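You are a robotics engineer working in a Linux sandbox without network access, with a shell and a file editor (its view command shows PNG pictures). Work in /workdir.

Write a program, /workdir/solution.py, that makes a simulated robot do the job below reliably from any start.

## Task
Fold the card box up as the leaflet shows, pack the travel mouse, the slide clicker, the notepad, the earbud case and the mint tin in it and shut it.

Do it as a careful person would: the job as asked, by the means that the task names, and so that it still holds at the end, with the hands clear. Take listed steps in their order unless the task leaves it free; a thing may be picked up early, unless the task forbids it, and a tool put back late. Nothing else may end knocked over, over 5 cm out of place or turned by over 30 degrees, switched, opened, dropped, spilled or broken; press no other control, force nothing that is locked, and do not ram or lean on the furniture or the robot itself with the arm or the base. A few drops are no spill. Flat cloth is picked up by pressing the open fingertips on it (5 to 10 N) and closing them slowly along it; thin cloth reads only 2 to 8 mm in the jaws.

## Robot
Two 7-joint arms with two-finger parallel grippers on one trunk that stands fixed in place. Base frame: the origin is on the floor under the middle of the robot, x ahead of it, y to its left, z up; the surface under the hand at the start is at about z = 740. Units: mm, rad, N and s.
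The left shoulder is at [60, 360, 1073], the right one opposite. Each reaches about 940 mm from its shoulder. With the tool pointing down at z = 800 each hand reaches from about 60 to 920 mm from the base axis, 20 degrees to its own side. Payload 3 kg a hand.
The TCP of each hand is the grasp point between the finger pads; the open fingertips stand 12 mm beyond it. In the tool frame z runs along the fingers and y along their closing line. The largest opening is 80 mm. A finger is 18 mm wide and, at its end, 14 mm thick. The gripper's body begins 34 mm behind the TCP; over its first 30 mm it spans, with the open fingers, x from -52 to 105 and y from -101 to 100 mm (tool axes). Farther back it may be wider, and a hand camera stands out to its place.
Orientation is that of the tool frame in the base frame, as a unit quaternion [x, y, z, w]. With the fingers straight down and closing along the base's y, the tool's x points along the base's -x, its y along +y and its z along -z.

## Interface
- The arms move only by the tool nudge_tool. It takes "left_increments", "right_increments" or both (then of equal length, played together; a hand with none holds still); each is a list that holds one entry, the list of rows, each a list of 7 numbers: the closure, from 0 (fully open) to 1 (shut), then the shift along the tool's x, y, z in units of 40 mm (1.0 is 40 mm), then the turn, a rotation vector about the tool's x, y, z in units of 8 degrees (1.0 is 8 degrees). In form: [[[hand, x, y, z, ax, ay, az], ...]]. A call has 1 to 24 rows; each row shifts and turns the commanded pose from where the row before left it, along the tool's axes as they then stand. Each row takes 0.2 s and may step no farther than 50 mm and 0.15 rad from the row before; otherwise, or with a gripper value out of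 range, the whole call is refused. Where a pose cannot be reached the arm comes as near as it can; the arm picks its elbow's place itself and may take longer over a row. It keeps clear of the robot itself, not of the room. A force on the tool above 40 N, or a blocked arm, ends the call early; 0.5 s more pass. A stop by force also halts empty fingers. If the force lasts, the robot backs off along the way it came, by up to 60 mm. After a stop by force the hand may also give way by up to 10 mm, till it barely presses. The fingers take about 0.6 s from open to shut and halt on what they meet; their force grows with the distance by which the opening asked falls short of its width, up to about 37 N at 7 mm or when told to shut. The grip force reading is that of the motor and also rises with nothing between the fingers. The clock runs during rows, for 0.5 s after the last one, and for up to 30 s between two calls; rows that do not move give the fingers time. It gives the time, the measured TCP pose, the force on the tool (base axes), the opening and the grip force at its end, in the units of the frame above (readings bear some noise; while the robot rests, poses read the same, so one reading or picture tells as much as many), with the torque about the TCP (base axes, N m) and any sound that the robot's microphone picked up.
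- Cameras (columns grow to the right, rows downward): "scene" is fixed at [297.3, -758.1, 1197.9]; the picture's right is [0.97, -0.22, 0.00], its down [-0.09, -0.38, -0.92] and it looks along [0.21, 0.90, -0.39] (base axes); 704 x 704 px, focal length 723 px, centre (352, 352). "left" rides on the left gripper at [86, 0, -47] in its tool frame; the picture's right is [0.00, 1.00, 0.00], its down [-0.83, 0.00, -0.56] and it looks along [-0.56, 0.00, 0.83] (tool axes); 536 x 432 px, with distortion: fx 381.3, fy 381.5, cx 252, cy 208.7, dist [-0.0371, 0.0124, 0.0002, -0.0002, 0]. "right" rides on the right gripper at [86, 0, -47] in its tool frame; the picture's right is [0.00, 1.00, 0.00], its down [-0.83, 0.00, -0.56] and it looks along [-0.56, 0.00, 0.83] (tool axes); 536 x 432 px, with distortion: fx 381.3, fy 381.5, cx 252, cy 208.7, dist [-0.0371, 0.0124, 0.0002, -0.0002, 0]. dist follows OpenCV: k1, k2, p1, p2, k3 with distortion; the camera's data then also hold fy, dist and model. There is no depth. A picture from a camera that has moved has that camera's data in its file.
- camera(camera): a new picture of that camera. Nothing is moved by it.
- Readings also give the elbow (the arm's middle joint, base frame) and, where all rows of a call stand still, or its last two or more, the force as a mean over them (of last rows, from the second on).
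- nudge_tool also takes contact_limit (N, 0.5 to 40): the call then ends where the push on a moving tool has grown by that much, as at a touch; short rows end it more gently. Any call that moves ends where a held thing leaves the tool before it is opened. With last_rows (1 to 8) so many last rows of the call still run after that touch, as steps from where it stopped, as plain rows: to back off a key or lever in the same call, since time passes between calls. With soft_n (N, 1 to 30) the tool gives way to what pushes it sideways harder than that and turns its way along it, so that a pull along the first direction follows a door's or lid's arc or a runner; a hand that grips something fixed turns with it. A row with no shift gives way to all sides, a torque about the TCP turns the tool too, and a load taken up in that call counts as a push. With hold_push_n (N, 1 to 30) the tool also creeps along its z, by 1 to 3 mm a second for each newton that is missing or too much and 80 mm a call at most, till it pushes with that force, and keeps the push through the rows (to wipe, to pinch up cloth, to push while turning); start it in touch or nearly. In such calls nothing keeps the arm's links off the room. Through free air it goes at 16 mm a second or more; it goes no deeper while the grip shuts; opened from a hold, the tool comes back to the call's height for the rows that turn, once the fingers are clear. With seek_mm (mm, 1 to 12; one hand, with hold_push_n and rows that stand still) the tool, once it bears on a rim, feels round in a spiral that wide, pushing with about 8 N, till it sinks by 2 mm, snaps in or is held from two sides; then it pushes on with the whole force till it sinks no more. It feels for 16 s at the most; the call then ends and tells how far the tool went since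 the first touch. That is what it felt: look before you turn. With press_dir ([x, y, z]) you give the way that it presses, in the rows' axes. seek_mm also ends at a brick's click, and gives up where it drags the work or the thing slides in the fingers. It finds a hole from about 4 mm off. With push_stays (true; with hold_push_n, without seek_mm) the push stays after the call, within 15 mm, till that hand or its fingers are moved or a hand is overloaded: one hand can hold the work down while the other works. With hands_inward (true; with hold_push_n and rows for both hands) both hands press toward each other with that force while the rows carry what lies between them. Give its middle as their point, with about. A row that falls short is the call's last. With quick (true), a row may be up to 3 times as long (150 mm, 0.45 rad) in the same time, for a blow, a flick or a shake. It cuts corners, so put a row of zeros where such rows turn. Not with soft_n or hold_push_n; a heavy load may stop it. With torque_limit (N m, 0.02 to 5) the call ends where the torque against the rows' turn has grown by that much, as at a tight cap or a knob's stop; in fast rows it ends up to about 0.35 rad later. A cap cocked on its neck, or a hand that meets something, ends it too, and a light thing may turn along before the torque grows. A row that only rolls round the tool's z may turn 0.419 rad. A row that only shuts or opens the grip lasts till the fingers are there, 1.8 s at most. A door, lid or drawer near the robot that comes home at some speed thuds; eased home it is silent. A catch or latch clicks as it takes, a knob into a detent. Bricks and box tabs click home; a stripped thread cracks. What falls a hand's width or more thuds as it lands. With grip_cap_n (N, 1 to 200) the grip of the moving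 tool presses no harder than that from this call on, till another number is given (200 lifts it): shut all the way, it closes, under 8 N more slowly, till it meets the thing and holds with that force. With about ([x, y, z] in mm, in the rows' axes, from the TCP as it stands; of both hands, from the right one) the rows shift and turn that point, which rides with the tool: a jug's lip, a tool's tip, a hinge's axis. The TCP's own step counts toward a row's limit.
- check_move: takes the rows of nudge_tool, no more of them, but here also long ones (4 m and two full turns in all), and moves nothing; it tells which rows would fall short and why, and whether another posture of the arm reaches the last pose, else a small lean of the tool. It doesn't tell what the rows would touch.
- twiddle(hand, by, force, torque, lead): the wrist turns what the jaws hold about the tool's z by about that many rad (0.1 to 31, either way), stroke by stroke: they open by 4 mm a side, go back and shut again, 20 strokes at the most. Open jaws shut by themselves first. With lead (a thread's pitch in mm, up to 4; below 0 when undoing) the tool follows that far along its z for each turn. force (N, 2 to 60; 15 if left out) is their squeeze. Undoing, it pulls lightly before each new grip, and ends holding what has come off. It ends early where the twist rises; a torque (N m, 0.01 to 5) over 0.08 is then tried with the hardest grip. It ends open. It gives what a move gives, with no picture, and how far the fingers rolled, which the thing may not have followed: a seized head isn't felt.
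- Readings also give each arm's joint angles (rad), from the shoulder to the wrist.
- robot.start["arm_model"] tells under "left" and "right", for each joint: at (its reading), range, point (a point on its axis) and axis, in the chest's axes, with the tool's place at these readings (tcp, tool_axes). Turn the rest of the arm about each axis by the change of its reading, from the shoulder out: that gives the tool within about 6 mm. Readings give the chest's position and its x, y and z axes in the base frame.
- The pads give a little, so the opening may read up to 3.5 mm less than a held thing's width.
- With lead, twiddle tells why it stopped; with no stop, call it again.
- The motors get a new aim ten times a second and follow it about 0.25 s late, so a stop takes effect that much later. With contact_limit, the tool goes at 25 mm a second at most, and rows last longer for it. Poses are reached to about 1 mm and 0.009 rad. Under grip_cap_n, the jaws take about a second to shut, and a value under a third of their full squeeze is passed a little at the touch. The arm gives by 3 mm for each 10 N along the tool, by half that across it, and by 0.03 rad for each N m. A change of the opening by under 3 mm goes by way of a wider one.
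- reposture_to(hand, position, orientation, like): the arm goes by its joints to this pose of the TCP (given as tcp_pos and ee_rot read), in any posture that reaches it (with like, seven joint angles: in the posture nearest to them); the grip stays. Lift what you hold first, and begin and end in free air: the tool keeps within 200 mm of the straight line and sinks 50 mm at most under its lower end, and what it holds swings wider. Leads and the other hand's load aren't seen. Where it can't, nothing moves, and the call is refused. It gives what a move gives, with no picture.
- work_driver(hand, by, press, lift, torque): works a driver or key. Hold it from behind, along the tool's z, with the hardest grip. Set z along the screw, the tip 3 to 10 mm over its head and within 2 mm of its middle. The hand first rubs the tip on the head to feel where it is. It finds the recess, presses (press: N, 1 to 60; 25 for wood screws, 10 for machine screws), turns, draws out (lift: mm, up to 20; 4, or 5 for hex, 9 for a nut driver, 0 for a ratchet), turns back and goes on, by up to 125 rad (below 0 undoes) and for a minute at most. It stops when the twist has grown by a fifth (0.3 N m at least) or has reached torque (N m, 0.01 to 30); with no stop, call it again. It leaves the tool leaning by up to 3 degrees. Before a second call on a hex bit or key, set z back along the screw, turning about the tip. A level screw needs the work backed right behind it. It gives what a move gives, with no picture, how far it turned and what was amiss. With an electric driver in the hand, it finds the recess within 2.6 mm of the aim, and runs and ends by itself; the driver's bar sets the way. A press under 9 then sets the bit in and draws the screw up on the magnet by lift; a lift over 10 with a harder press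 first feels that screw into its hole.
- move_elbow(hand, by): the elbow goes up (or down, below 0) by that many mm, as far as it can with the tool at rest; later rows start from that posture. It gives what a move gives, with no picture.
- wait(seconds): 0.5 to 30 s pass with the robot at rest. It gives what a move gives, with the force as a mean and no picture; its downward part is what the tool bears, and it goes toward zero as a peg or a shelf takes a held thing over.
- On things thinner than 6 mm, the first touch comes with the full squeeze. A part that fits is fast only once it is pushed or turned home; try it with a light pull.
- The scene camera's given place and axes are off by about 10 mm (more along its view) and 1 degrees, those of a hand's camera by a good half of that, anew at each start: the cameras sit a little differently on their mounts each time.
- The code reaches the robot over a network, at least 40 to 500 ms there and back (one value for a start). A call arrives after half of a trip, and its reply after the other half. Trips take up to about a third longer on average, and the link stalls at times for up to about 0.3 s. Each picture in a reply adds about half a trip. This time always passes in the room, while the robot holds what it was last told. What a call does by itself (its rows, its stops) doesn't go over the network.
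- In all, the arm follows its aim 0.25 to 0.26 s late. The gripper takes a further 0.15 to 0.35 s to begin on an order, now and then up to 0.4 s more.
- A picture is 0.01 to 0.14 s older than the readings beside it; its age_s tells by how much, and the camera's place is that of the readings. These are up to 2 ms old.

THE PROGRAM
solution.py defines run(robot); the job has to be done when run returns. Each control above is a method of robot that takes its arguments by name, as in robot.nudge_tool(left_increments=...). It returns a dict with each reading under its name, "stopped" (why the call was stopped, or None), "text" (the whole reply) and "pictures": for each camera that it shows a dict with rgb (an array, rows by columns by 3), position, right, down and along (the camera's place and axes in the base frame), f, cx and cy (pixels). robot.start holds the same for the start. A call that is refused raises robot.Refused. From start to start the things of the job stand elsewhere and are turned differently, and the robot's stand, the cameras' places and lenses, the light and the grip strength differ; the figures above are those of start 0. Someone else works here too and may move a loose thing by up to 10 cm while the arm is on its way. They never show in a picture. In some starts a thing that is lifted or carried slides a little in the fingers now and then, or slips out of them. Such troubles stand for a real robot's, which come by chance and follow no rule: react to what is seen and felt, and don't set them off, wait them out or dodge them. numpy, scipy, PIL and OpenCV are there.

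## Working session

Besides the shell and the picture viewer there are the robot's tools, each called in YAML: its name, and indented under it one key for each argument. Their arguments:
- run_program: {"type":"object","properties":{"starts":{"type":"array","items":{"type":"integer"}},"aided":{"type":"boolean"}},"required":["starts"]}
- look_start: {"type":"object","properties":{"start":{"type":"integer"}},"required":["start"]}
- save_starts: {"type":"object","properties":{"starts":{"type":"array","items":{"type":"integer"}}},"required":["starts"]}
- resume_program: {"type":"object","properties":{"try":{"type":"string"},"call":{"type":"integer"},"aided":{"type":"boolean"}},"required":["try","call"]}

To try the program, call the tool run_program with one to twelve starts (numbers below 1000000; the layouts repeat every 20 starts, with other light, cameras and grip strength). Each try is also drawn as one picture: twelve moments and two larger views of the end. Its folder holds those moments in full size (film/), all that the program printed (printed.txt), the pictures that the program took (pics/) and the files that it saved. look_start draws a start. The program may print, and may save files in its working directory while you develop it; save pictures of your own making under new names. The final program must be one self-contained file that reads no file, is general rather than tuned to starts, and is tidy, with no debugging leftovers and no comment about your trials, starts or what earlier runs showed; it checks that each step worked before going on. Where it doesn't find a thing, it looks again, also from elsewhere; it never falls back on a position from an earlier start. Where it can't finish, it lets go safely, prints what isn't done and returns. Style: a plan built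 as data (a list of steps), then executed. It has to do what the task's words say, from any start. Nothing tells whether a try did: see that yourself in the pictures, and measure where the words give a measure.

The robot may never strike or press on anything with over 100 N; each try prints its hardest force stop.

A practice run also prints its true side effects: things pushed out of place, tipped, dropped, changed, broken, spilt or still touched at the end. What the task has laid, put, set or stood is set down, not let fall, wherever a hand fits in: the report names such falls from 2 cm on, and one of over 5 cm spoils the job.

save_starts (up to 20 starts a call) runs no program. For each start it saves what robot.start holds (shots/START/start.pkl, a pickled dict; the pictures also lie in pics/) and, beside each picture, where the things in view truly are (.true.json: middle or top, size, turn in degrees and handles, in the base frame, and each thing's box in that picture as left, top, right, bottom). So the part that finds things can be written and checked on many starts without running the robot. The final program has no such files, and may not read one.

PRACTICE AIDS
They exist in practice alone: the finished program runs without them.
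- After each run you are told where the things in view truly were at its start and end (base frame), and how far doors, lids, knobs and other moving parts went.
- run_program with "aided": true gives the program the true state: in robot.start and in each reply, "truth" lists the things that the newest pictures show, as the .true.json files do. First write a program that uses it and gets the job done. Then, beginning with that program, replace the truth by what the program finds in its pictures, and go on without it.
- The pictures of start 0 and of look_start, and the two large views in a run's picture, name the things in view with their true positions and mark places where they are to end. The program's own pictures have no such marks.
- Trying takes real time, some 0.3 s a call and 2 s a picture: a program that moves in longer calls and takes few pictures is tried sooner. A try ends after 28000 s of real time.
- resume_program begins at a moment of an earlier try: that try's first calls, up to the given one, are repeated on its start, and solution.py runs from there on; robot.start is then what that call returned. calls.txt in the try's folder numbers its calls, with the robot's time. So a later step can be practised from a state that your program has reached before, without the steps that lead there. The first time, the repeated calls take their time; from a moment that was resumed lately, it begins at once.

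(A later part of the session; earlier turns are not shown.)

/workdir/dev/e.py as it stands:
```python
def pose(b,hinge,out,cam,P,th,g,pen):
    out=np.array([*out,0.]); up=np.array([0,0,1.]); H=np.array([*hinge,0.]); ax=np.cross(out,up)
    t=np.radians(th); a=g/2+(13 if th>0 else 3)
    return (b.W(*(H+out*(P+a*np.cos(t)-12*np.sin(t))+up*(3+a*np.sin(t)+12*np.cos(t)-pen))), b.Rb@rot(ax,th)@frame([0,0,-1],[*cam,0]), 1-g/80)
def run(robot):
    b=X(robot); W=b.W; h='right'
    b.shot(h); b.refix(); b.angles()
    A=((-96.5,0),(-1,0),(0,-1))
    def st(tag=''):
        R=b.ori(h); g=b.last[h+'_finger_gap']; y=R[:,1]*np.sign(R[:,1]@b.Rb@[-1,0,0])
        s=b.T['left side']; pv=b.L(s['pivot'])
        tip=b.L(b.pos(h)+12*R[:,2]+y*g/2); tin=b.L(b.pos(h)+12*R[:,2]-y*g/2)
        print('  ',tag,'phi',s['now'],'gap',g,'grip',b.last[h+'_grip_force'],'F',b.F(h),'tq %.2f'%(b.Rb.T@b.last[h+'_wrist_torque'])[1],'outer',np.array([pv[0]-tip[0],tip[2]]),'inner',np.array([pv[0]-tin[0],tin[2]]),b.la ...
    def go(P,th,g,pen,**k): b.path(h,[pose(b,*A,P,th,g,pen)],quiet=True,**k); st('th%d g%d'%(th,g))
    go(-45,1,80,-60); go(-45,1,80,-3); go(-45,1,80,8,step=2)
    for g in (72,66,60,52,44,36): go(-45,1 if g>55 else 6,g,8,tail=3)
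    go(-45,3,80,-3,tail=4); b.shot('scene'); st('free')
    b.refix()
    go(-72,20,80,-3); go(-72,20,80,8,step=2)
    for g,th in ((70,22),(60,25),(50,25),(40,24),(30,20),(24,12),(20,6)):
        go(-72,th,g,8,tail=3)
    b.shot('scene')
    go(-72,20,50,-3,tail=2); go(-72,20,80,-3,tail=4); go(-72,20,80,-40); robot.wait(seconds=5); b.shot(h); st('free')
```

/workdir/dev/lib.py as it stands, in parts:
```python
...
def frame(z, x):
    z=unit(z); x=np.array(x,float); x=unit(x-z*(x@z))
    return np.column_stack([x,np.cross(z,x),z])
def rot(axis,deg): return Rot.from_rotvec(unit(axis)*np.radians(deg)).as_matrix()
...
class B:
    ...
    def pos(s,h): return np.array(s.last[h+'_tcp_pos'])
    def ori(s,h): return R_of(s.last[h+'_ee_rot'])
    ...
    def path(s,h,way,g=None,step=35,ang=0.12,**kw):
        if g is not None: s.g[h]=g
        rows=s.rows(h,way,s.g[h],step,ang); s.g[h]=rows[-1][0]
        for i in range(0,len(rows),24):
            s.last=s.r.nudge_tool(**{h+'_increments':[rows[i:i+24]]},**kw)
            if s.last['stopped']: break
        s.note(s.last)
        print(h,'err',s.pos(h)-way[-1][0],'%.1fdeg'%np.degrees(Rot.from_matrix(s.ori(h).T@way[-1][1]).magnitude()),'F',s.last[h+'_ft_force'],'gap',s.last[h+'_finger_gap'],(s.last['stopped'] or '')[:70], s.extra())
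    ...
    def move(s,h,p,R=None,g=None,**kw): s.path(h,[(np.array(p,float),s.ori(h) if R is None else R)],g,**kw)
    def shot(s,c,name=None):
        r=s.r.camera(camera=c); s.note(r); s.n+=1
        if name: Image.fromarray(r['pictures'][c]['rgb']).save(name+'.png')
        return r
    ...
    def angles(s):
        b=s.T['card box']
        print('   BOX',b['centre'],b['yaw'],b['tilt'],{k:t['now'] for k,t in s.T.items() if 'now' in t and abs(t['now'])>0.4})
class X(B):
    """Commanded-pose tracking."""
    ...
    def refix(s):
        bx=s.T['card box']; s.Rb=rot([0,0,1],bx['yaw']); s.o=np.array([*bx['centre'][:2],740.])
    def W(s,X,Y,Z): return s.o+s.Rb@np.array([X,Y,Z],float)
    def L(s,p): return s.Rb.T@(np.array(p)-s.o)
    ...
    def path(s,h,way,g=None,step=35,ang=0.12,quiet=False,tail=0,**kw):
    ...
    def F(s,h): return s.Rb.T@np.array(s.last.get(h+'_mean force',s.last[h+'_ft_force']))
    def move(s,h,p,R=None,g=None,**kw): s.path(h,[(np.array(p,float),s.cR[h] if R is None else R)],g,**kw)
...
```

```bash
cd /workdir; python3 - <<'EOF'
s=open('dev/e.py').read()
i=s.index("    go(-45,1,80,-60)")
s=s[:i]+'''    P=-46
    go(P,1,80,-60); go(P,1,80,-3); go(P,1,80,10,step=2)
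    def free(th): b.path(h,[pose(b,*A,P,th,80,10)],quiet=True,tail=3); st('FREE')
    for th,g in ((4,62),(12,52),(22,42)): go(P,th,g,10,tail=2)
    b.path(h,[pose(b,*A,P,22,70,10)],quiet=True,tail=3); st('FREE')
    for th,g in ((22,50),(28,34),(29,26)): go(P,th,g,10,tail=2)
    b.path(h,[pose(b,*A,P,29,70,10)],quiet=True,tail=3); st('FREE')
    for th,g in ((29,40),(28,20),(27,15),(25,10)): go(P,th,g,10,tail=2)
    b.shot('scene')
    b.path(h,[pose(b,*A,P,25,70,10)],quiet=True,tail=3); st('FREE')
    for th,g in ((29,40),(28,20),(25,10)): go(P,th,g,10,tail=2)
    robot.wait(seconds=10)
    b.path(h,[pose(b,*A,P,25,70,10)],quiet=True,tail=3); st('FREE')
    go(P,20,80,-3);go(P,20,80,-70); b.shot(h); st('free')
'''
open('dev/e.py','w').write(s)
EOF
cat dev/lib.py dev/e.py > solution.py
```

```text
(no output)
```

resume_program:
  try: "010_start10"
  call: 21
  aided: true

```text
start 10: the program ran to its end; ended at 86 s after 26 calls; force stops 6, the hardest at 43 N; side effects: none; picture: runs/012_start10/film.png
truly, at the start (base frame, mm): card box middle [549.0, 168.0, 741.0], turned 8.0 degrees; travel mouse middle [509.0, -123.0, 754.0], turned 71.0 degrees; card box inside top [548.0, 170.0, 743.0], turned 8.0 degrees; slide clicker middle [582.0, -250.0, 749.0], turned 136.0 degrees; notepad middle [680.0, -200.0, 750.0], turned -14.0 degrees; earbud case middle [647.0, -71.0, 751.0], turned 41.0 degrees; mint tin middle [770.0, -204.0, 749.0], turned 34.0 degrees; blue bag roll middle [505.0, -375.0, 822.0], turned -90.0 degrees; black bag roll middle [600.0, -375.0, 822.0], turned -90.0 degrees; green bag roll middle [695.0, -375.0, 822.0], turned -90.0 degrees; rod middle [600.0, -463.0, 760.0], turned -90.0 degrees; card box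 right side middle [668.0, 185.0, 741.0], turned to 0.0 degrees (shut 90.0, open 0.0); card box back wall middle [533.0, 273.0, 741.0], turned to -0.0 degrees (shut 90.0, open 0.0); card box front wall middle [564.0, 63.0, 741.0], turned to -0.0 degrees (shut 90.0, open 0.0); card box right back ear middle [653.0, 290.0, 741.0], turned to 0.0 degrees (shut 90.0, open 0.0); card box right front ear middle [684.0, 79.0, 741.0], turned to -0.0 degrees (shut 90.0, open 0.0)
truly, at the end (base frame, mm): card box middle [597.0, 177.0, 741.0], turned 8.0 degrees; travel mouse middle [509.0, -123.0, 754.0], turned 71.0 degrees; card box inside top [596.0, 178.0, 743.0], turned 8.0 degrees; slide clicker middle [582.0, -250.0, 749.0], turned 136.0 degrees; notepad middle [680.0, -200.0, 750.0], turned -14.0 degrees; earbud case middle [647.0, -71.0, 751.0], turned 41.0 degrees; card box left side middle [480.0, 160.0, 753.0], turned to 28.7 degrees (shut 90.0, open 0.0); card box left front ear middle [495.0, 53.0, 753.0], turned to -0.0 degrees (shut 90.0, open 0.0); card box left back ear middle [465.0, 264.0, 753.0], turned to 0.1 degrees (shut 90.0, open 0.0); card box front wall middle [612.0, 72.0, 742.0], turned to 0.2 degrees (shut 90.0, open 0.0); card box back wall middle [581.0, 282.0, 741.0], turned to -0.0 degrees (shut 90.0, open 0.0); card box wall top middle [616.0, 44.0, 742.0], turned to -0.0 degrees (shut 90.0, open 0.0); card box inner wall middle [620.0, 17.0, 742.0], turned to -0.0 degrees (shut 90.0, open 0.0); card box left lid wing middle [456.0, 369.0, 742.0], turned to 0.3 degrees (shut 90.0, open 0.0); card box lid middle [567.0, 382.0, 741.0], turned to 0.0 degrees (shut 90.0, open 0.0); card box right side middle [717.0, 194.0, 742.0], turned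 to 0.2 degrees (shut 90.0, open 0.0)
truly, parts that move: card box right side turns from 90 (shut) to 0 (open) degrees: 0 at the start, 0 to 0.2 on the way, 0.2 at the end; card box back wall turns from 90 (shut) to 0 (open) degrees: -0 at the start, -0 to 0.7 on the way, -0 at the end; card box front wall turns from 90 (shut) to 0 (open) degrees: -0 at the start, -0 to 0.4 on the way, 0.2 at the end; card box right back ear turns from 90 (shut) to 0 (open) degrees: 0 at the start, 0 to 0.3 on the way, 0.3 at the end; card box right front ear turns from 90 (shut) to 0 (open) degrees: -0 at the start, -0 to 0.2 on the way, 0.2 at the end; card box left side turns from 90 (shut) to 0 (open) degrees: 30 at the start, 14.3 to 86.8 on the way, 28.7 at the end; card box left front ear turns from 90 (shut) to 0 (open) degrees: 0 at the start, 0 to 0 on the way, -0 at the end; card box left back ear turns from 90 (shut) to 0 (open) degrees: 0.1 at the start, 0.1 to 0.1 on the way, 0.1 at the end
ight at [-60.6   2.2  20.7] err [1.1 2.2 9.2] F [-4.5 -0.1 20.1] gap 8.1  stops so far: 3, the hardest at 42 N
   th25 g10 phi 23.7 gap 8.1 grip 0.2 F [-4.5 -0.1 20.1] tq -0.09 outer [18.1 11.5] inner [10.8  8.1] 
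right at [-89.9   2.4  33.2] err [-1.   2.4  9. ] F [-4.8 -2.  13.7] gap 61.3 stopped in row 4 (right hand): the force on the tool passed  stops so far: 4, the hardest at 42 N
   FREE phi 30.3 gap 61.3 grip 0.2 F [-4.8 -2.  13.7] tq -0.11 outer [66.7 34.7] inner [10.7  9.7] stopped in row 4 (right hand): the force on the tool passed its limit at 40 N (the readings are from after the stop); the commanded pose is now the measured one
right at [-73.9   2.5  26.9] err [-0.4  2.5  7.4] F [-5.4 -0.5 23. ] gap 37.7  stops so far: 4, the hardest at 42 N
   th29 g40 phi 14.3 gap 37.7 grip 0.1 F [-5.4 -0.5 23. ] tq -0.33 outer [47.2 25.4] inner [14.1  7.3] 
right at [-71.6   3.5  26. ] err [-6.5  3.5 11.6] F [-0.5  0.8  6.3] gap 19.5 stopped in row 2 (right hand): the force on the tool passed  stops so far: 5, the hardest at 43 N
   th28 g20 phi 25.6 gap 19.5 grip 0.1 F [-0.5  0.8  6.3] tq -0.03 outer [32.7 19.9] inner [15.5 10.8] stopped in row 2 (right hand): the force on the tool passed its limit at 43 N (the readings are from after the stop); the commanded pose is now the measured one
right at [-64.1   5.   24. ] err [-2.4  5.  12.5] F [-9.  -0.6 30.7] gap 16.3 stopped in row 3 (right hand): the force on the tool passed  stops so far: 6, the hardest at 43 N
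   th25 g10 phi 28.3 gap 16.3 grip 5.2 F [-9.  -0.6 30.7] tq 0.01 outer [23.4 16.7] inner [8.7 9.6] stopped in row 3 (right hand): the force on the tool passed its limit at 40 N (the readings are from after the stop); the commanded pose is now the measured one
right at [-89.4   2.   32.8] err [-0.5  2.   8.6] F [-4.3  1.4 12.7] gap 68.6  stops so far: 6, the hardest at 43 N
   FREE phi 28.6 gap 68.6 grip 0.1 F [-4.3  1.4 12.7] tq -0.37 outer [70.2 35.9] inner [7.6 7.8] 
right at [-95.9   0.1  38.6] err [0.3 0.1 3.2] F [ 1.2 -0.4  0.5] gap 79.9  stops so far: 6, the hardest at 43 N
   th20 g80 phi 28.7 gap 79.9 grip 0.0 F [ 1.2 -0.4  0.5] tq -0.01 outer [81.9 41.2] inner [ 7.  13.5] 
right at [-95.   -1.9 104.2] err [ 1.2 -1.9  1.8] F [-0.5 -0.3 -1. ] gap 79.9  stops so far: 6, the hardest at 43 N
   th20 g80 phi 28.7 gap 79.9 grip 0.0 F [-0.5 -0.3 -1. ] tq 0.04 outer [ 81.  106.8] inner [ 6.1 79.1] 
   free phi 28.7 gap 79.9 grip 0.0 F [-0.5 -0.3 -1. ] tq 0.04 outer [ 81.  106.8] inner [ 6.1 79.1]
```

```bash
cd /workdir; head -8 runs/012*/printed.txt
```

```text
   BOX [556.0, 171.0, 741.0] 9.0 0 {'left side': 30.0}
   th1 g80 phi 30.0 gap 79.9 grip 0.0 F [ 0.  -0.4 -0.8] tq 0.06 outer [48.5 63.5] inner [-31.4  61.9] 
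   th1 g80 phi 30.0 gap 79.9 grip 0.1 F [-0.3  0.4  0.5] tq -0.02 outer [49.6  8.2] inner [-30.3   6.5] 
   th1 g80 phi 30.0 gap 79.2 grip 0.1 F [-4.5 -5.9 18.9] tq -0.78 outer [48.9  2.3] inner [-30.3   2.9] 
   th4 g62 phi 38.7 gap 61.4 grip 0.1 F [-5.6 -3.7 19. ] tq -0.73 outer [31.3  6.2] inner [-30.    3.2] 
   th12 g52 phi 60.9 gap 50.9 grip 0.1 F [-5.1 -0.1 17.3] tq -0.80 outer [20.7 13.3] inner [-29.4   3.9] 
   th22 g42 phi 86.8 gap 41.1 grip 0.1 F [-4.  -0.8 19.6] tq -0.66 outer [10.  20.9] inner [-28.3   6.1] 
   FREE phi 48.7 gap 68.8 grip 0.0 F [-3.9 -1.5 20.5] tq -0.77 outer [35.8 30.2] inner [-28.6   5.9] 
```

```bash
cd /workdir; sed -n 9,20p runs/012*/printed.txt | cut -c1-170
```

```text
right at [-88.4   4.1  30.7] err [-7.1  4.1 12.3] F [-0.5  0.5  1.7] gap 65.0 stopped in row 2 (right hand): the force on the tool passed  stops so far: 1, the hardest at
   th22 g50 phi 43.0 gap 65.0 grip 0.1 F [-0.5  0.5  1.7] tq -0.09 outer [50.8 31. ] inner [-10.    7.9] stopped in row 2 (right hand): the force on the tool passed its l
right at [-76.9   2.5  29.1] err [-5.5  2.5 11.4] F [-2.3 -0.   4.5] gap 35.7 stopped in row 3 (right hand): the force on the tool passed  stops so far: 2, the hardest at
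   th28 g34 phi 40.5 gap 35.7 grip 3.8 F [-2.3 -0.   4.5] tq -0.06 outer [40.8 25.5] inner [ 8.3 10.8] stopped in row 3 (right hand): the force on the tool passed its lim
right at [-73.    2.8  29.5] err [-5.5  2.8 13.4] F [-0.1 -0.7  2.9] gap 38.5 stopped in row 2 (right hand): the force on the tool passed  stops so far: 3, the hardest at
   th29 g26 phi 31.0 gap 38.5 grip 0.1 F [-0.1 -0.7  2.9] tq -0.03 outer [45.5 27.3] inner [11.  10.2] stopped in row 2 (right hand): the force on the tool passed its lim
right at [-85.1   2.2  35.2] err [1.6 2.2 8.4] F [-5.2 -0.7 20.5] gap 67.6  stops so far: 3, the hardest at 42 N
   FREE phi 26.2 gap 67.6 grip 0.2 F [-5.2 -0.7 20.5] tq -0.55 outer [70.4 40.5] inner [10.8  8.7] 
right at [-71.6   1.6  28.5] err [1.9 1.6 9. ] F [-0.4  1.  18.1] gap 38.3  stops so far: 3, the hardest at 42 N
   th29 g40 phi 27.2 gap 38.3 grip 0.0 F [-0.4  1.  18.1] tq -0.35 outer [45.  26.9] inner [11.2  8.9] 
right at [-64.9   1.6  23.2] err [0.3 1.6 8.8] F [-7.  -4.1 22.5] gap 17.9  stops so far: 3, the hardest at 42 N
   th28 g20 phi 26.4 gap 17.9 grip 0.1 F [-7.  -4.1 22.5] tq -0.12 outer [26.1 16.7] inner [10.2  8.4] 
```

```bash
cd /workdir; cat >> dev/lib.py <<'EOF'
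def ppose(b,hinge,out,cam,P,th,g,pen):
    out=np.array([*out,0.]); up=np.array([0,0,1.]); H=np.array([*hinge,0.]); ax=np.cross(out,up)
    t=np.radians(th); a=g/2+12
    return [b.W(*(H+out*(P+a*np.cos(t)-12*np.sin(t))+up*(3+a*np.sin(t)+12*np.cos(t)-pen))), b.Rb@rot(ax,th)@frame([0,0,-1],[*cam,0]), 1-g/80]
def crease(b,h,name,hinge,out,cam,P,keys,pen=7.5):
    A=(hinge,out,cam); o3=np.array([*out,0.])
    def st(tag=''):
        R=b.ori(h); g=b.last[h+'_finger_gap']; y=R[:,1]*np.sign(R[:,1]@b.Rb@o3)
        s=b.T[name]; pv=b.L(s['pivot'])
        tip=b.L(b.pos(h)+12*R[:,2]+y*g/2); tin=b.L(b.pos(h)+12*R[:,2]-y*g/2)
        print('  ',name,tag,'phi',s['now'],'gap',g,'grip',b.last[h+'_grip_force'],'F',b.F(h),'outer',np.array([(tip-pv)@o3,tip[2]]),'inner',np.array([(tin-pv)@o3,tin[2]]),b.last['stopped'] or '')
    g0,th0=keys[0]
    b.path(h,[ppose(b,*A,P,th0,g0,-60)],quiet=True,grip_cap_n=200)
    b.path(h,[ppose(b,*A,P,th0,g0,-3)],quiet=True)
    b.path(h,[ppose(b,*A,P,th0,g0,pen)],step=2.5,quiet=True); st('down')
    gs=np.arange(g0-4,keys[-1][0]-0.1,-4); ths=np.interp(-gs,[-k[0] for k in keys],[k[1] for k in keys])
    way=[ppose(b,*A,P,t,g,pen) for g,t in zip(np.r_[g0,gs],np.r_[th0,ths])]
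    cl=[w[2] for w in way[1:]]+[way[-1][2]]
    for w,c in zip(way,cl): w[2]=c
    b.path(h,way,quiet=True,tail=2); st('bent')
    b.path(h,[ppose(b,*A,P,keys[-1][1],keys[-1][0],-2)[:2]+[0.1]],quiet=True,tail=0) if False else None
    g1,th1=keys[-1]
    gs=np.linspace(g1,70,7)[1:]
    way=[ppose(b,*A,P,th1,g,pen-3) for g in np.r_[g1,gs]]
    cl=[w[2] for w in way[1:]]+[way[-1][2]]
    for w,c in zip(way,cl): w[2]=c
    b.path(h,way,quiet=True,tail=2); st('open')
    b.move(h,b.cp[h]+[0,0,60],quiet=True); st('up')
EOF
cat > dev/e.py <<'EOF'
def run(robot):
    b=X(robot); W=b.W; h='right'
    b.shot(h); b.refix(); b.angles()
    A=('left side',(-96.5,0),(-1,0),(0,-1))
    crease(b,h,*A,-46,[(80,1),(64,4),(52,12),(42,22),(34,28),(24,29)])
    b.refix()
    crease(b,h,*A,-56,[(72,12),(52,24),(42,28),(34,29),(20,28),(16,27)])
    b.refix(); b.shot('scene'); b.angles()
    crease(b,h,*A,-66,[(72,18),(52,26),(42,27),(34,24),(24,16),(20,12)])
    robot.wait(seconds=10); b.shot(h); b.angles()
EOF
cat dev/lib.py dev/e.py > solution.py
```

```text
(no output)
```

resume_program:
  try: "010_start10"
  call: 21
  aided: true

```text
start 10: the program ran to its end; ended at 90 s after 22 calls; force stops 2, the hardest at 40 N; side effects: none; picture: runs/013_start10/film.png
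truly, at the start (base frame, mm): card box middle [549.0, 168.0, 741.0], turned 8.0 degrees; travel mouse middle [509.0, -123.0, 754.0], turned 71.0 degrees; card box inside top [548.0, 170.0, 743.0], turned 8.0 degrees; slide clicker middle [582.0, -250.0, 749.0], turned 136.0 degrees; notepad middle [680.0, -200.0, 750.0], turned -14.0 degrees; earbud case middle [647.0, -71.0, 751.0], turned 41.0 degrees; mint tin middle [770.0, -204.0, 749.0], turned 34.0 degrees; blue bag roll middle [505.0, -375.0, 822.0], turned -90.0 degrees; black bag roll middle [600.0, -375.0, 822.0], turned -90.0 degrees; green bag roll middle [695.0, -375.0, 822.0], turned -90.0 degrees; rod middle [600.0, -463.0, 760.0], turned -90.0 degrees; card box right side middle [668.0, 185.0, 741.0], turned to 0.0 degrees (shut 90.0, open 0.0); card box back wall middle [533.0, 273.0, 741.0], turned to -0.0 degrees (shut 90.0, open 0.0); card box front wall middle [564.0, 63.0, 741.0], turned to -0.0 degrees (shut 90.0, open 0.0); card box right back ear middle [653.0, 290.0, 741.0], turned to 0.0 degrees (shut 90.0, open 0.0); card box right front ear middle [684.0, 79.0, 741.0], turned to -0.0 degrees (shut 90.0, open 0.0)
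truly, at the end (base frame, mm): card box middle [597.0, 184.0, 742.0], turned 9.0 degrees; travel mouse middle [509.0, -123.0, 754.0], turned 71.0 degrees; card box inside top [597.0, 186.0, 743.0], turned 9.0 degrees; slide clicker middle [582.0, -250.0, 749.0], turned 136.0 degrees; earbud case middle [647.0, -71.0, 751.0], turned 41.0 degrees; card box left side middle [480.0, 165.0, 753.0], turned to 27.9 degrees (shut 90.0, open 0.0); card box left front ear middle [497.0, 59.0, 753.0], turned to 0.0 degrees (shut 90.0, open 0.0); card box left back ear middle [463.0, 270.0, 753.0], turned to 0.1 degrees (shut 90.0, open 0.0); card box front wall middle [614.0, 79.0, 742.0], turned to 0.0 degrees (shut 90.0, open 0.0); card box back wall middle [580.0, 289.0, 742.0], turned to -0.0 degrees (shut 90.0, open 0.0); card box wall top middle [618.0, 52.0, 742.0], turned to 0.0 degrees (shut 90.0, open 0.0); card box inner wall middle [623.0, 25.0, 742.0], turned to 0.0 degrees (shut 90.0, open 0.0); card box right side middle [716.0, 203.0, 742.0], turned to 0.6 degrees (shut 90.0, open 0.0); card box left lid wing middle [454.0, 374.0, 742.0], turned to 0.2 degrees (shut 90.0, open 0.0); card box right front ear middle [733.0, 97.0, 742.0], turned to 0.2 degrees (shut 90.0, open 0.0); card box lid middle [564.0, 389.0, 741.0], turned to 0.0 degrees (shut 90.0, open 0.0)
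truly, parts that move: card box right side turns from 90 (shut) to 0 (open) degrees: 0 at the start, 0 to 0.6 on the way, 0.6 at the end; card box back wall turns from 90 (shut) to 0 (open) degrees: -0 at the start, -0 to 0.1 on the way, -0 at the end; card box front wall turns from 90 (shut) to 0 (open) degrees: -0 at the start, -0 to 0.3 on the way, 0 at the end; card box right back ear turns from 90 (shut) to 0 (open) degrees: 0 at the start, 0 to 0.3 on the way, 0.3 at the end; card box right front ear turns from 90 (shut) to 0 (open) degrees: -0 at the start, -0 to 0.3 on the way, 0.2 at the end; card box left side turns from 90 (shut) to 0 (open) degrees: 30 at the start, 24 to 50.2 on the way, 27.9 at the end; card box left front ear turns from 90 (shut) to 0 (open) degrees: 0 at the start, 0 to 0 on the way, 0 at the end; card box left back ear turns from 90 (shut) to 0 (open) degrees: 0.1 at the start, 0.1 to 0.1 on the way, 0.1 at the end
4  stops so far: 1, the hardest at 40 N
right at [-85.7   0.5  26.3] err [-0.7  0.5 -1.4] F [-0.6  0.3  2.7] gap 71.5  stops so far: 1, the hardest at 40 N
right at [-84.6   0.8  23.9] err [0.3 0.8 6.7] F [-3.8 -0.5 12.9] gap 70.6  stops so far: 1, the hardest at 40 N
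   left side down phi 24.0 gap 70.6 grip 0.1 F [-3.8 -0.5 12.9] outer [28.4 19.5] inner [-40.7   4.9] 
right at [-53.    1.8  21.9] err [-0.1  1.8  6.6] F [-5.4 -2.7 15.6] gap 13.9  stops so far: 1, the hardest at 40 N
   left side bent phi 27.5 gap 13.9 grip 0.1 F [-5.4 -2.7 15.6] outer [-28.2  14.5] inner [-40.5   8. ] 
right at [-53.7   3.6  28.3] err [23.2  3.6 -2.2] F [-0.5 -0.3  2.6] gap 35.8 stopped in row 3 (right hand): the force on the tool passed  stops so far: 2, the hardest at 40 N
   left side open phi 27.7 gap 35.8 grip 0.1 F [-0.5 -0.3  2.6] outer [-6.5 25.7] inner [-38.5   9.5] stopped in row 3 (right hand): the force on the tool passed its limit at 40 N (the readings are from after the stop); the commanded pose is now the measured one
right at [-54.8   2.6  85.9] err [-1.1 -1.  -2.4] F [-0.2  0.  -1. ] gap 70.4  stops so far: 2, the hardest at 40 N
   left side up phi 27.7 gap 70.4 grip 0.1 F [-0.2  0.  -1. ] outer [ 9.  91.4] inner [-53.6  59.1] 
   BOX [594.0, 183.0, 742.0] 10.0 0 {'left side': 27.7, 'right side': 0.6}
right at [-72.9  -0.5  87.7] err [-0.4 -0.5 -1.5] F [-0.2 -0.3  0.6] gap 71.8  stops so far: 2, the hardest at 40 N
right at [-72.9  -0.   30.4] err [-0.5 -0.  -1.8] F [-0.9 -1.2  3.3] gap 71.7  stops so far: 2, the hardest at 40 N
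right at [-71.9   0.8  27.8] err [0.6 0.8 6.1] F [-3.6 -4.2 16.1] gap 70.9  stops so far: 2, the hardest at 40 N
   left side down phi 27.7 gap 70.9 grip 0.1 F [-3.6 -4.2 16.1] outer [14.1 27. ] inner [-53.6   5.7] 
right at [-50.3   2.2  18.2] err [-0.8  2.2  6.4] F [-4.8 -2.  15.3] gap 18.4  stops so far: 2, the hardest at 40 N
   left side bent phi 27.8 gap 18.4 grip 0.1 F [-4.8 -2.  15.3] outer [-34.    8.4] inner [-52.    4.5] 
right at [-71.7   0.5  23.4] err [2.3 0.5 3.4] F [ 3.5  0.  10. ] gap 70.0  stops so far: 2, the hardest at 40 N
   left side open phi 27.9 gap 70.0 grip 0.8 F [ 3.5  0.  10. ] outer [16.3 18.4] inner [-52.3   4.8] 
right at [-72.9  -1.4  76.7] err [ 1.  -1.4 -3.3] F [ 0.  -0.4  0.5] gap 69.8  stops so far: 2, the hardest at 40 N
   left side up phi 27.9 gap 69.8 grip 0.2 F [ 0.  -0.4  0.5] outer [16.6 72.5] inner [-51.6  57.5] 
   BOX [597.0, 184.0, 742.0] 9.0 0 {'left side': 27.9, 'right side': 0.6}
```

```bash
cd /workdir; head -12 runs/013*/printed.txt | cut -c1-250; sed -n 20,30p runs/013*/calls.txt
```

```text
   BOX [556.0, 171.0, 741.0] 9.0 0 {'left side': 30.0}
   left side down phi 30.0 gap 79.3 grip 0.1 F [-5.1 -3.9 15.5] outer [46.3  3.1] inner [-33.    2.9] 
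right at [-91.6   1.3  17.2] err [-25.9   1.3  -0.4] F [-0.6 -0.3  0.6] gap 52.7 stopped in row 7 (right hand): the force on the tool passed  stops so far: 1, the hardest at 40 N
   left side bent phi 50.2 gap 52.7 grip 1.9 F [-0.6 -0.3  0.6] outer [21.8  6.8] inner [-30.8   3.7] stopped in row 7 (right hand): the force on the tool passed its limit at 40 N (the readings are from after the stop); the commanded pose is now the 
right at [-82.3   0.1  36.5] err [3.5 0.1 4.7] F [3.3 0.2 8.2] gap 69.5  stops so far: 1, the hardest at 40 N
   left side open phi 37.0 gap 69.5 grip 0.1 F [3.3 0.2 8.2] outer [50.  42.8] inner [-10.9   9.2] 
right at [-83.7  -0.6  91.5] err [ 2.1 -0.6 -0.3] F [ 0.2  0.1 -0.8] gap 69.6  stops so far: 1, the hardest at 40 N
   left side up phi 37.0 gap 69.6 grip 0.0 F [ 0.2  0.1 -0.8] outer [49.2 98.3] inner [-11.2  63.8] 
right at [-82.9   0.3  84.4] err [ 2.1  0.3 -0.3] F [-0.2  1.1  1.2] gap 71.4  stops so far: 1, the hardest at 40 N
right at [-85.7   0.5  26.3] err [-0.7  0.5 -1.4] F [-0.6  0.3  2.7] gap 71.5  stops so far: 1, the hardest at 40 N
right at [-84.6   0.8  23.9] err [0.3 0.8 6.7] F [-3.8 -0.5 12.9] gap 70.6  stops so far: 1, the hardest at 40 N
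   left side down phi 24.0 gap 70.6 grip 0.1 F [-3.8 -0.5 12.9] outer [28.4 19.5] inner [-40.7   4.9] 
20 42.2 s nudge_tool
21 43.8 s nudge_tool
22 44.0 s camera
23 45.9 s nudge_tool
24 47.0 s nudge_tool
25 48.8 s nudge_tool
26 50.8 s nudge_tool
27 54.0 s nudge_tool
28 55.1 s nudge_tool
29 57.0 s nudge_tool
30 58.2 s nudge_tool
```

```bash
cd /workdir; python3 - <<'EOF'
s=open('dev/lib.py').read()
i=s.index("    gs=np.arange(g0-4,keys")
s=s[:i]+'''    for g,t in keys[1:]:
        b.path(h,[ppose(b,*A,P,t,g,pen)],quiet=True,tail=1,step=3,ang=0.04)
        if verbose or b.last['stopped']: st('g%d'%g)
        if b.last['stopped']: raise SystemExit
    st('bent')
    g1,th1=keys[-1]
    for g in np.linspace(g1,62,4)[1:]:
        b.path(h,[ppose(b,*A,P,th1,g,pen-2.5)],quiet=True,tail=1,step=4)
    st('open')
    b.move(h,b.cp[h]+[0,0,60],quiet=True); st('up')
'''
s=s.replace("keys,pen=7.5):","keys,pen=6,verbose=True):")
open('dev/lib.py','w').write(s)
EOF
cat > dev/e.py <<'EOF'
def run(robot):
    b=X(robot); W=b.W; h='right'
    b.shot(h); b.refix(); b.angles()
    A=('left side',(-96.5,0),(-1,0),(0,-1))
    crease(b,h,*A,-46,[(80,1),(62,4),(52,12),(43,22),(34,28),(25,29)])
    b.refix()
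    crease(b,h,*A,-56,[(72,14),(60,22),(50,27),(40,29),(30,29),(22,28)])
    b.refix(); b.shot('scene'); b.angles()
    crease(b,h,*A,-66,[(72,20),(60,26),(50,27),(40,26),(30,21),(22,14)])
    robot.wait(seconds=10); b.shot(h); b.angles()
EOF
cat dev/lib.py dev/e.py > solution.py
```

```text
(no output)
```

resume_program:
  try: "010_start10"
  call: 21
  aided: true

```text
start 10: the program ran to its end; ended at 107 s after 40 calls; force stops 0; side effects: none; picture: runs/014_start10/film.png
truly, at the start (base frame, mm): card box middle [549.0, 168.0, 741.0], turned 8.0 degrees; travel mouse middle [509.0, -123.0, 754.0], turned 71.0 degrees; card box inside top [548.0, 170.0, 743.0], turned 8.0 degrees; slide clicker middle [582.0, -250.0, 749.0], turned 136.0 degrees; notepad middle [680.0, -200.0, 750.0], turned -14.0 degrees; earbud case middle [647.0, -71.0, 751.0], turned 41.0 degrees; mint tin middle [770.0, -204.0, 749.0], turned 34.0 degrees; blue bag roll middle [505.0, -375.0, 822.0], turned -90.0 degrees; black bag roll middle [600.0, -375.0, 822.0], turned -90.0 degrees; green bag roll middle [695.0, -375.0, 822.0], turned -90.0 degrees; rod middle [600.0, -463.0, 760.0], turned -90.0 degrees; card box right side middle [668.0, 185.0, 741.0], turned to 0.0 degrees (shut 90.0, open 0.0); card box back wall middle [533.0, 273.0, 741.0], turned to -0.0 degrees (shut 90.0, open 0.0); card box front wall middle [564.0, 63.0, 741.0], turned to -0.0 degrees (shut 90.0, open 0.0); card box right back ear middle [653.0, 290.0, 741.0], turned to 0.0 degrees (shut 90.0, open 0.0); card box right front ear middle [684.0, 79.0, 741.0], turned to -0.0 degrees (shut 90.0, open 0.0)
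truly, at the end (base frame, mm): card box middle [589.0, 185.0, 741.0], turned 11.0 degrees; travel mouse middle [509.0, -123.0, 754.0], turned 71.0 degrees; card box inside top [588.0, 187.0, 743.0], turned 11.0 degrees; slide clicker middle [582.0, -250.0, 749.0], turned 136.0 degrees; earbud case middle [647.0, -71.0, 751.0], turned 41.0 degrees; card box left side middle [476.0, 164.0, 758.0], turned to 40.8 degrees (shut 90.0, open 0.0); card box left back ear middle [456.0, 267.0, 758.0], turned to 0.1 degrees (shut 90.0, open 0.0); card box left front ear middle [496.0, 58.0, 758.0], turned to -0.0 degrees (shut 90.0, open 0.0); card box front wall middle [609.0, 81.0, 742.0], turned to 0.1 degrees (shut 90.0, open 0.0); card box back wall middle [569.0, 290.0, 742.0], turned to 0.0 degrees (shut 90.0, open 0.0); card box wall top middle [614.0, 53.0, 742.0], turned to -0.0 degrees (shut 90.0, open 0.0); card box inner wall middle [619.0, 27.0, 742.0], turned to 0.0 degrees (shut 90.0, open 0.0); card box right side middle [708.0, 208.0, 742.0], turned to 0.4 degrees (shut 90.0, open 0.0); card box left lid wing middle [440.0, 371.0, 742.0], turned to 0.2 degrees (shut 90.0, open 0.0); card box lid middle [550.0, 389.0, 742.0], turned to -0.0 degrees (shut 90.0, open 0.0); card box right back ear middle [688.0, 312.0, 742.0], turned to 0.4 degrees (shut 90.0, open 0.0)
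truly, parts that move: card box right side turns from 90 (shut) to 0 (open) degrees: 0 at the start, 0 to 0.4 on the way, 0.4 at the end; card box back wall turns from 90 (shut) to 0 (open) degrees: -0 at the start, -0 to 0.1 on the way, 0 at the end; card box front wall turns from 90 (shut) to 0 (open) degrees: -0 at the start, -0 to 0.2 on the way, 0.1 at the end; card box right back ear turns from 90 (shut) to 0 (open) degrees: 0 at the start, 0 to 0.4 on the way, 0.4 at the end; card box right front ear turns from 90 (shut) to 0 (open) degrees: -0 at the start, -0 to 0.2 on the way, 0.1 at the end; card box left side turns from 90 (shut) to 0 (open) degrees: 30 at the start, 25.7 to 102.5 on the way, 40.8 at the end; card box left front ear turns from 90 (shut) to 0 (open) degrees: 0 at the start, 0 to 0 on the way, -0 at the end; card box left back ear turns from 90 (shut) to 0 (open) degrees: 0.1 at the start, 0.1 to 0.1 on the way, 0.1 at the end
22.6] inner [-26.4   7.1] 
   left side g34 phi 96.9 gap 33.7 grip 0.1 F [-4.7 -0.7 13.4] outer [ 4.7 24.1] inner [-25.2   8.5] 
   left side g25 phi 102.5 gap 24.4 grip 0.1 F [-5.2 -2.1 15.5] outer [ 2.6 20.5] inner [-18.7   8.7] 
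   left side bent phi 102.5 gap 24.4 grip 0.1 F [-5.2 -2.1 15.5] outer [ 2.6 20.5] inner [-18.7   8.7] 
   left side open phi 52.5 gap 61.7 grip 0.1 F [1.9 1.1 8.1] outer [36.9 39.1] inner [-17.1   9.3] 
   left side up phi 52.5 gap 62.1 grip 0.1 F [-0.6 -0.2  0.6] outer [36.2 95.5] inner [-17.9  65. ] 
   left side down phi 25.7 gap 71.9 grip 0.0 F [-1.9 -1.5 12.3] outer [35.8 22.4] inner [-34.    5.5] 
   left side g60 phi 40.1 gap 58.1 grip 0.1 F [-4.1 -1.2 12.3] outer [20.7 28.6] inner [-33.3   7.1] 
   left side g50 phi 40.2 gap 49.3 grip 0.1 F [-4.2 -0.2 13.9] outer [ 9.9 30.6] inner [-34.1   8.4] 
   left side g40 phi 40.3 gap 39.0 grip 0.1 F [-3.9  0.1 13.6] outer [-0.3 27.5] inner [-34.4   8.7] 
   left side g30 phi 40.3 gap 28.0 grip 0.0 F [-4.9 -2.8 13.3] outer [-9.  22.5] inner [-33.5   8.9] 
   left side g22 phi 40.3 gap 20.6 grip 0.1 F [-4.4 -1.6 13. ] outer [-15.2  18.4] inner [-33.4   8.7] 
   left side bent phi 40.3 gap 20.6 grip 0.1 F [-4.4 -1.6 13. ] outer [-15.2  18.4] inner [-33.4   8.7] 
   left side open phi 40.5 gap 61.7 grip 0.1 F [ 0.7 -0.8 10.4] outer [21.  37.2] inner [-33.8   8.9] 
   left side up phi 40.5 gap 62.1 grip 0.0 F [ 0.3 -0.1  0.7] outer [22.6 92.4] inner [-32.   62.9] 
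   BOX [586.0, 183.0, 741.0] 11.0 0 {'left side': 40.5}
   left side down phi 40.5 gap 71.2 grip 0.0 F [-2.6 -1.8 12.2] outer [12.3 30.5] inner [-54.8   6.8] 
   left side g60 phi 40.6 gap 58.9 grip 0.0 F [-4.7 -3.8 13.5] outer [-1.4 33.2] inner [-54.6   7.9] 
   left side g50 phi 40.6 gap 48.7 grip 0.0 F [-4.8  0.6 11.3] outer [-10.7  30.1] inner [-54.3   8.3] 
   left side g40 phi 40.6 gap 38.1 grip 0.0 F [-4.1 -1.2 12.7] outer [-19.8  24.9] inner [-54.    8.1] 
   left side g30 phi 40.6 gap 28.9 grip 0.0 F [-5.5 -0.4 12.8] outer [-26.7  17.3] inner [-53.7   6.9] 
   left side g22 phi 40.6 gap 21.1 grip 0.0 F [-3.4  2.5 10.7] outer [-31.9  10.4] inner [-52.4   5.4] 
   left side bent phi 40.6 gap 21.1 grip 0.0 F [-3.4  2.5 10.7] outer [-31.9  10.4] inner [-52.4   5.4] 
   left side open phi 40.8 gap 62.3 grip 0.1 F [2.5 1.2 8.2] outer [ 8.5 20.3] inner [-52.    5.8] 
   left side up phi 40.8 gap 62.3 grip 0.1 F [-0.6 -0.1  0. ] outer [ 9.2 75.4] inner [-51.2  59.9] 
   BOX [589.0, 185.0, 741.0] 11.0 0 {'left side': 40.8}
```

```bash
cd /workdir; head -12 runs/014*/printed.txt | cut -c1-150
```

```text
   BOX [556.0, 171.0, 741.0] 9.0 0 {'left side': 30.0}
   left side down phi 30.0 gap 79.2 grip 0.1 F [-2.6 -2.6 13.8] outer [48.5  3.6] inner [-30.7   3. ] 
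   left side g62 phi 38.8 gap 61.3 grip 0.1 F [-3.4 -1.  10.8] outer [32.7  6.7] inner [-28.5   3.1] 
   left side g52 phi 57.8 gap 51.7 grip 0.0 F [-2.2 -1.2 10.4] outer [23.9 14.4] inner [-26.8   4.4] 
   left side g43 phi 81.5 gap 42.2 grip 0.0 F [-3.  -1.2  9.3] outer [12.8 22.6] inner [-26.4   7.1] 
   left side g34 phi 96.9 gap 33.7 grip 0.1 F [-4.7 -0.7 13.4] outer [ 4.7 24.1] inner [-25.2   8.5] 
   left side g25 phi 102.5 gap 24.4 grip 0.1 F [-5.2 -2.1 15.5] outer [ 2.6 20.5] inner [-18.7   8.7] 
   left side bent phi 102.5 gap 24.4 grip 0.1 F [-5.2 -2.1 15.5] outer [ 2.6 20.5] inner [-18.7   8.7] 
   left side open phi 52.5 gap 61.7 grip 0.1 F [1.9 1.1 8.1] outer [36.9 39.1] inner [-17.1   9.3] 
   left side up phi 52.5 gap 62.1 grip 0.1 F [-0.6 -0.2  0.6] outer [36.2 95.5] inner [-17.9  65. ] 
   left side down phi 25.7 gap 71.9 grip 0.0 F [-1.9 -1.5 12.3] outer [35.8 22.4] inner [-34.    5.5] 
   left side g60 phi 40.1 gap 58.1 grip 0.1 F [-4.1 -1.2 12.3] outer [20.7 28.6] inner [-33.3   7.1] 
```

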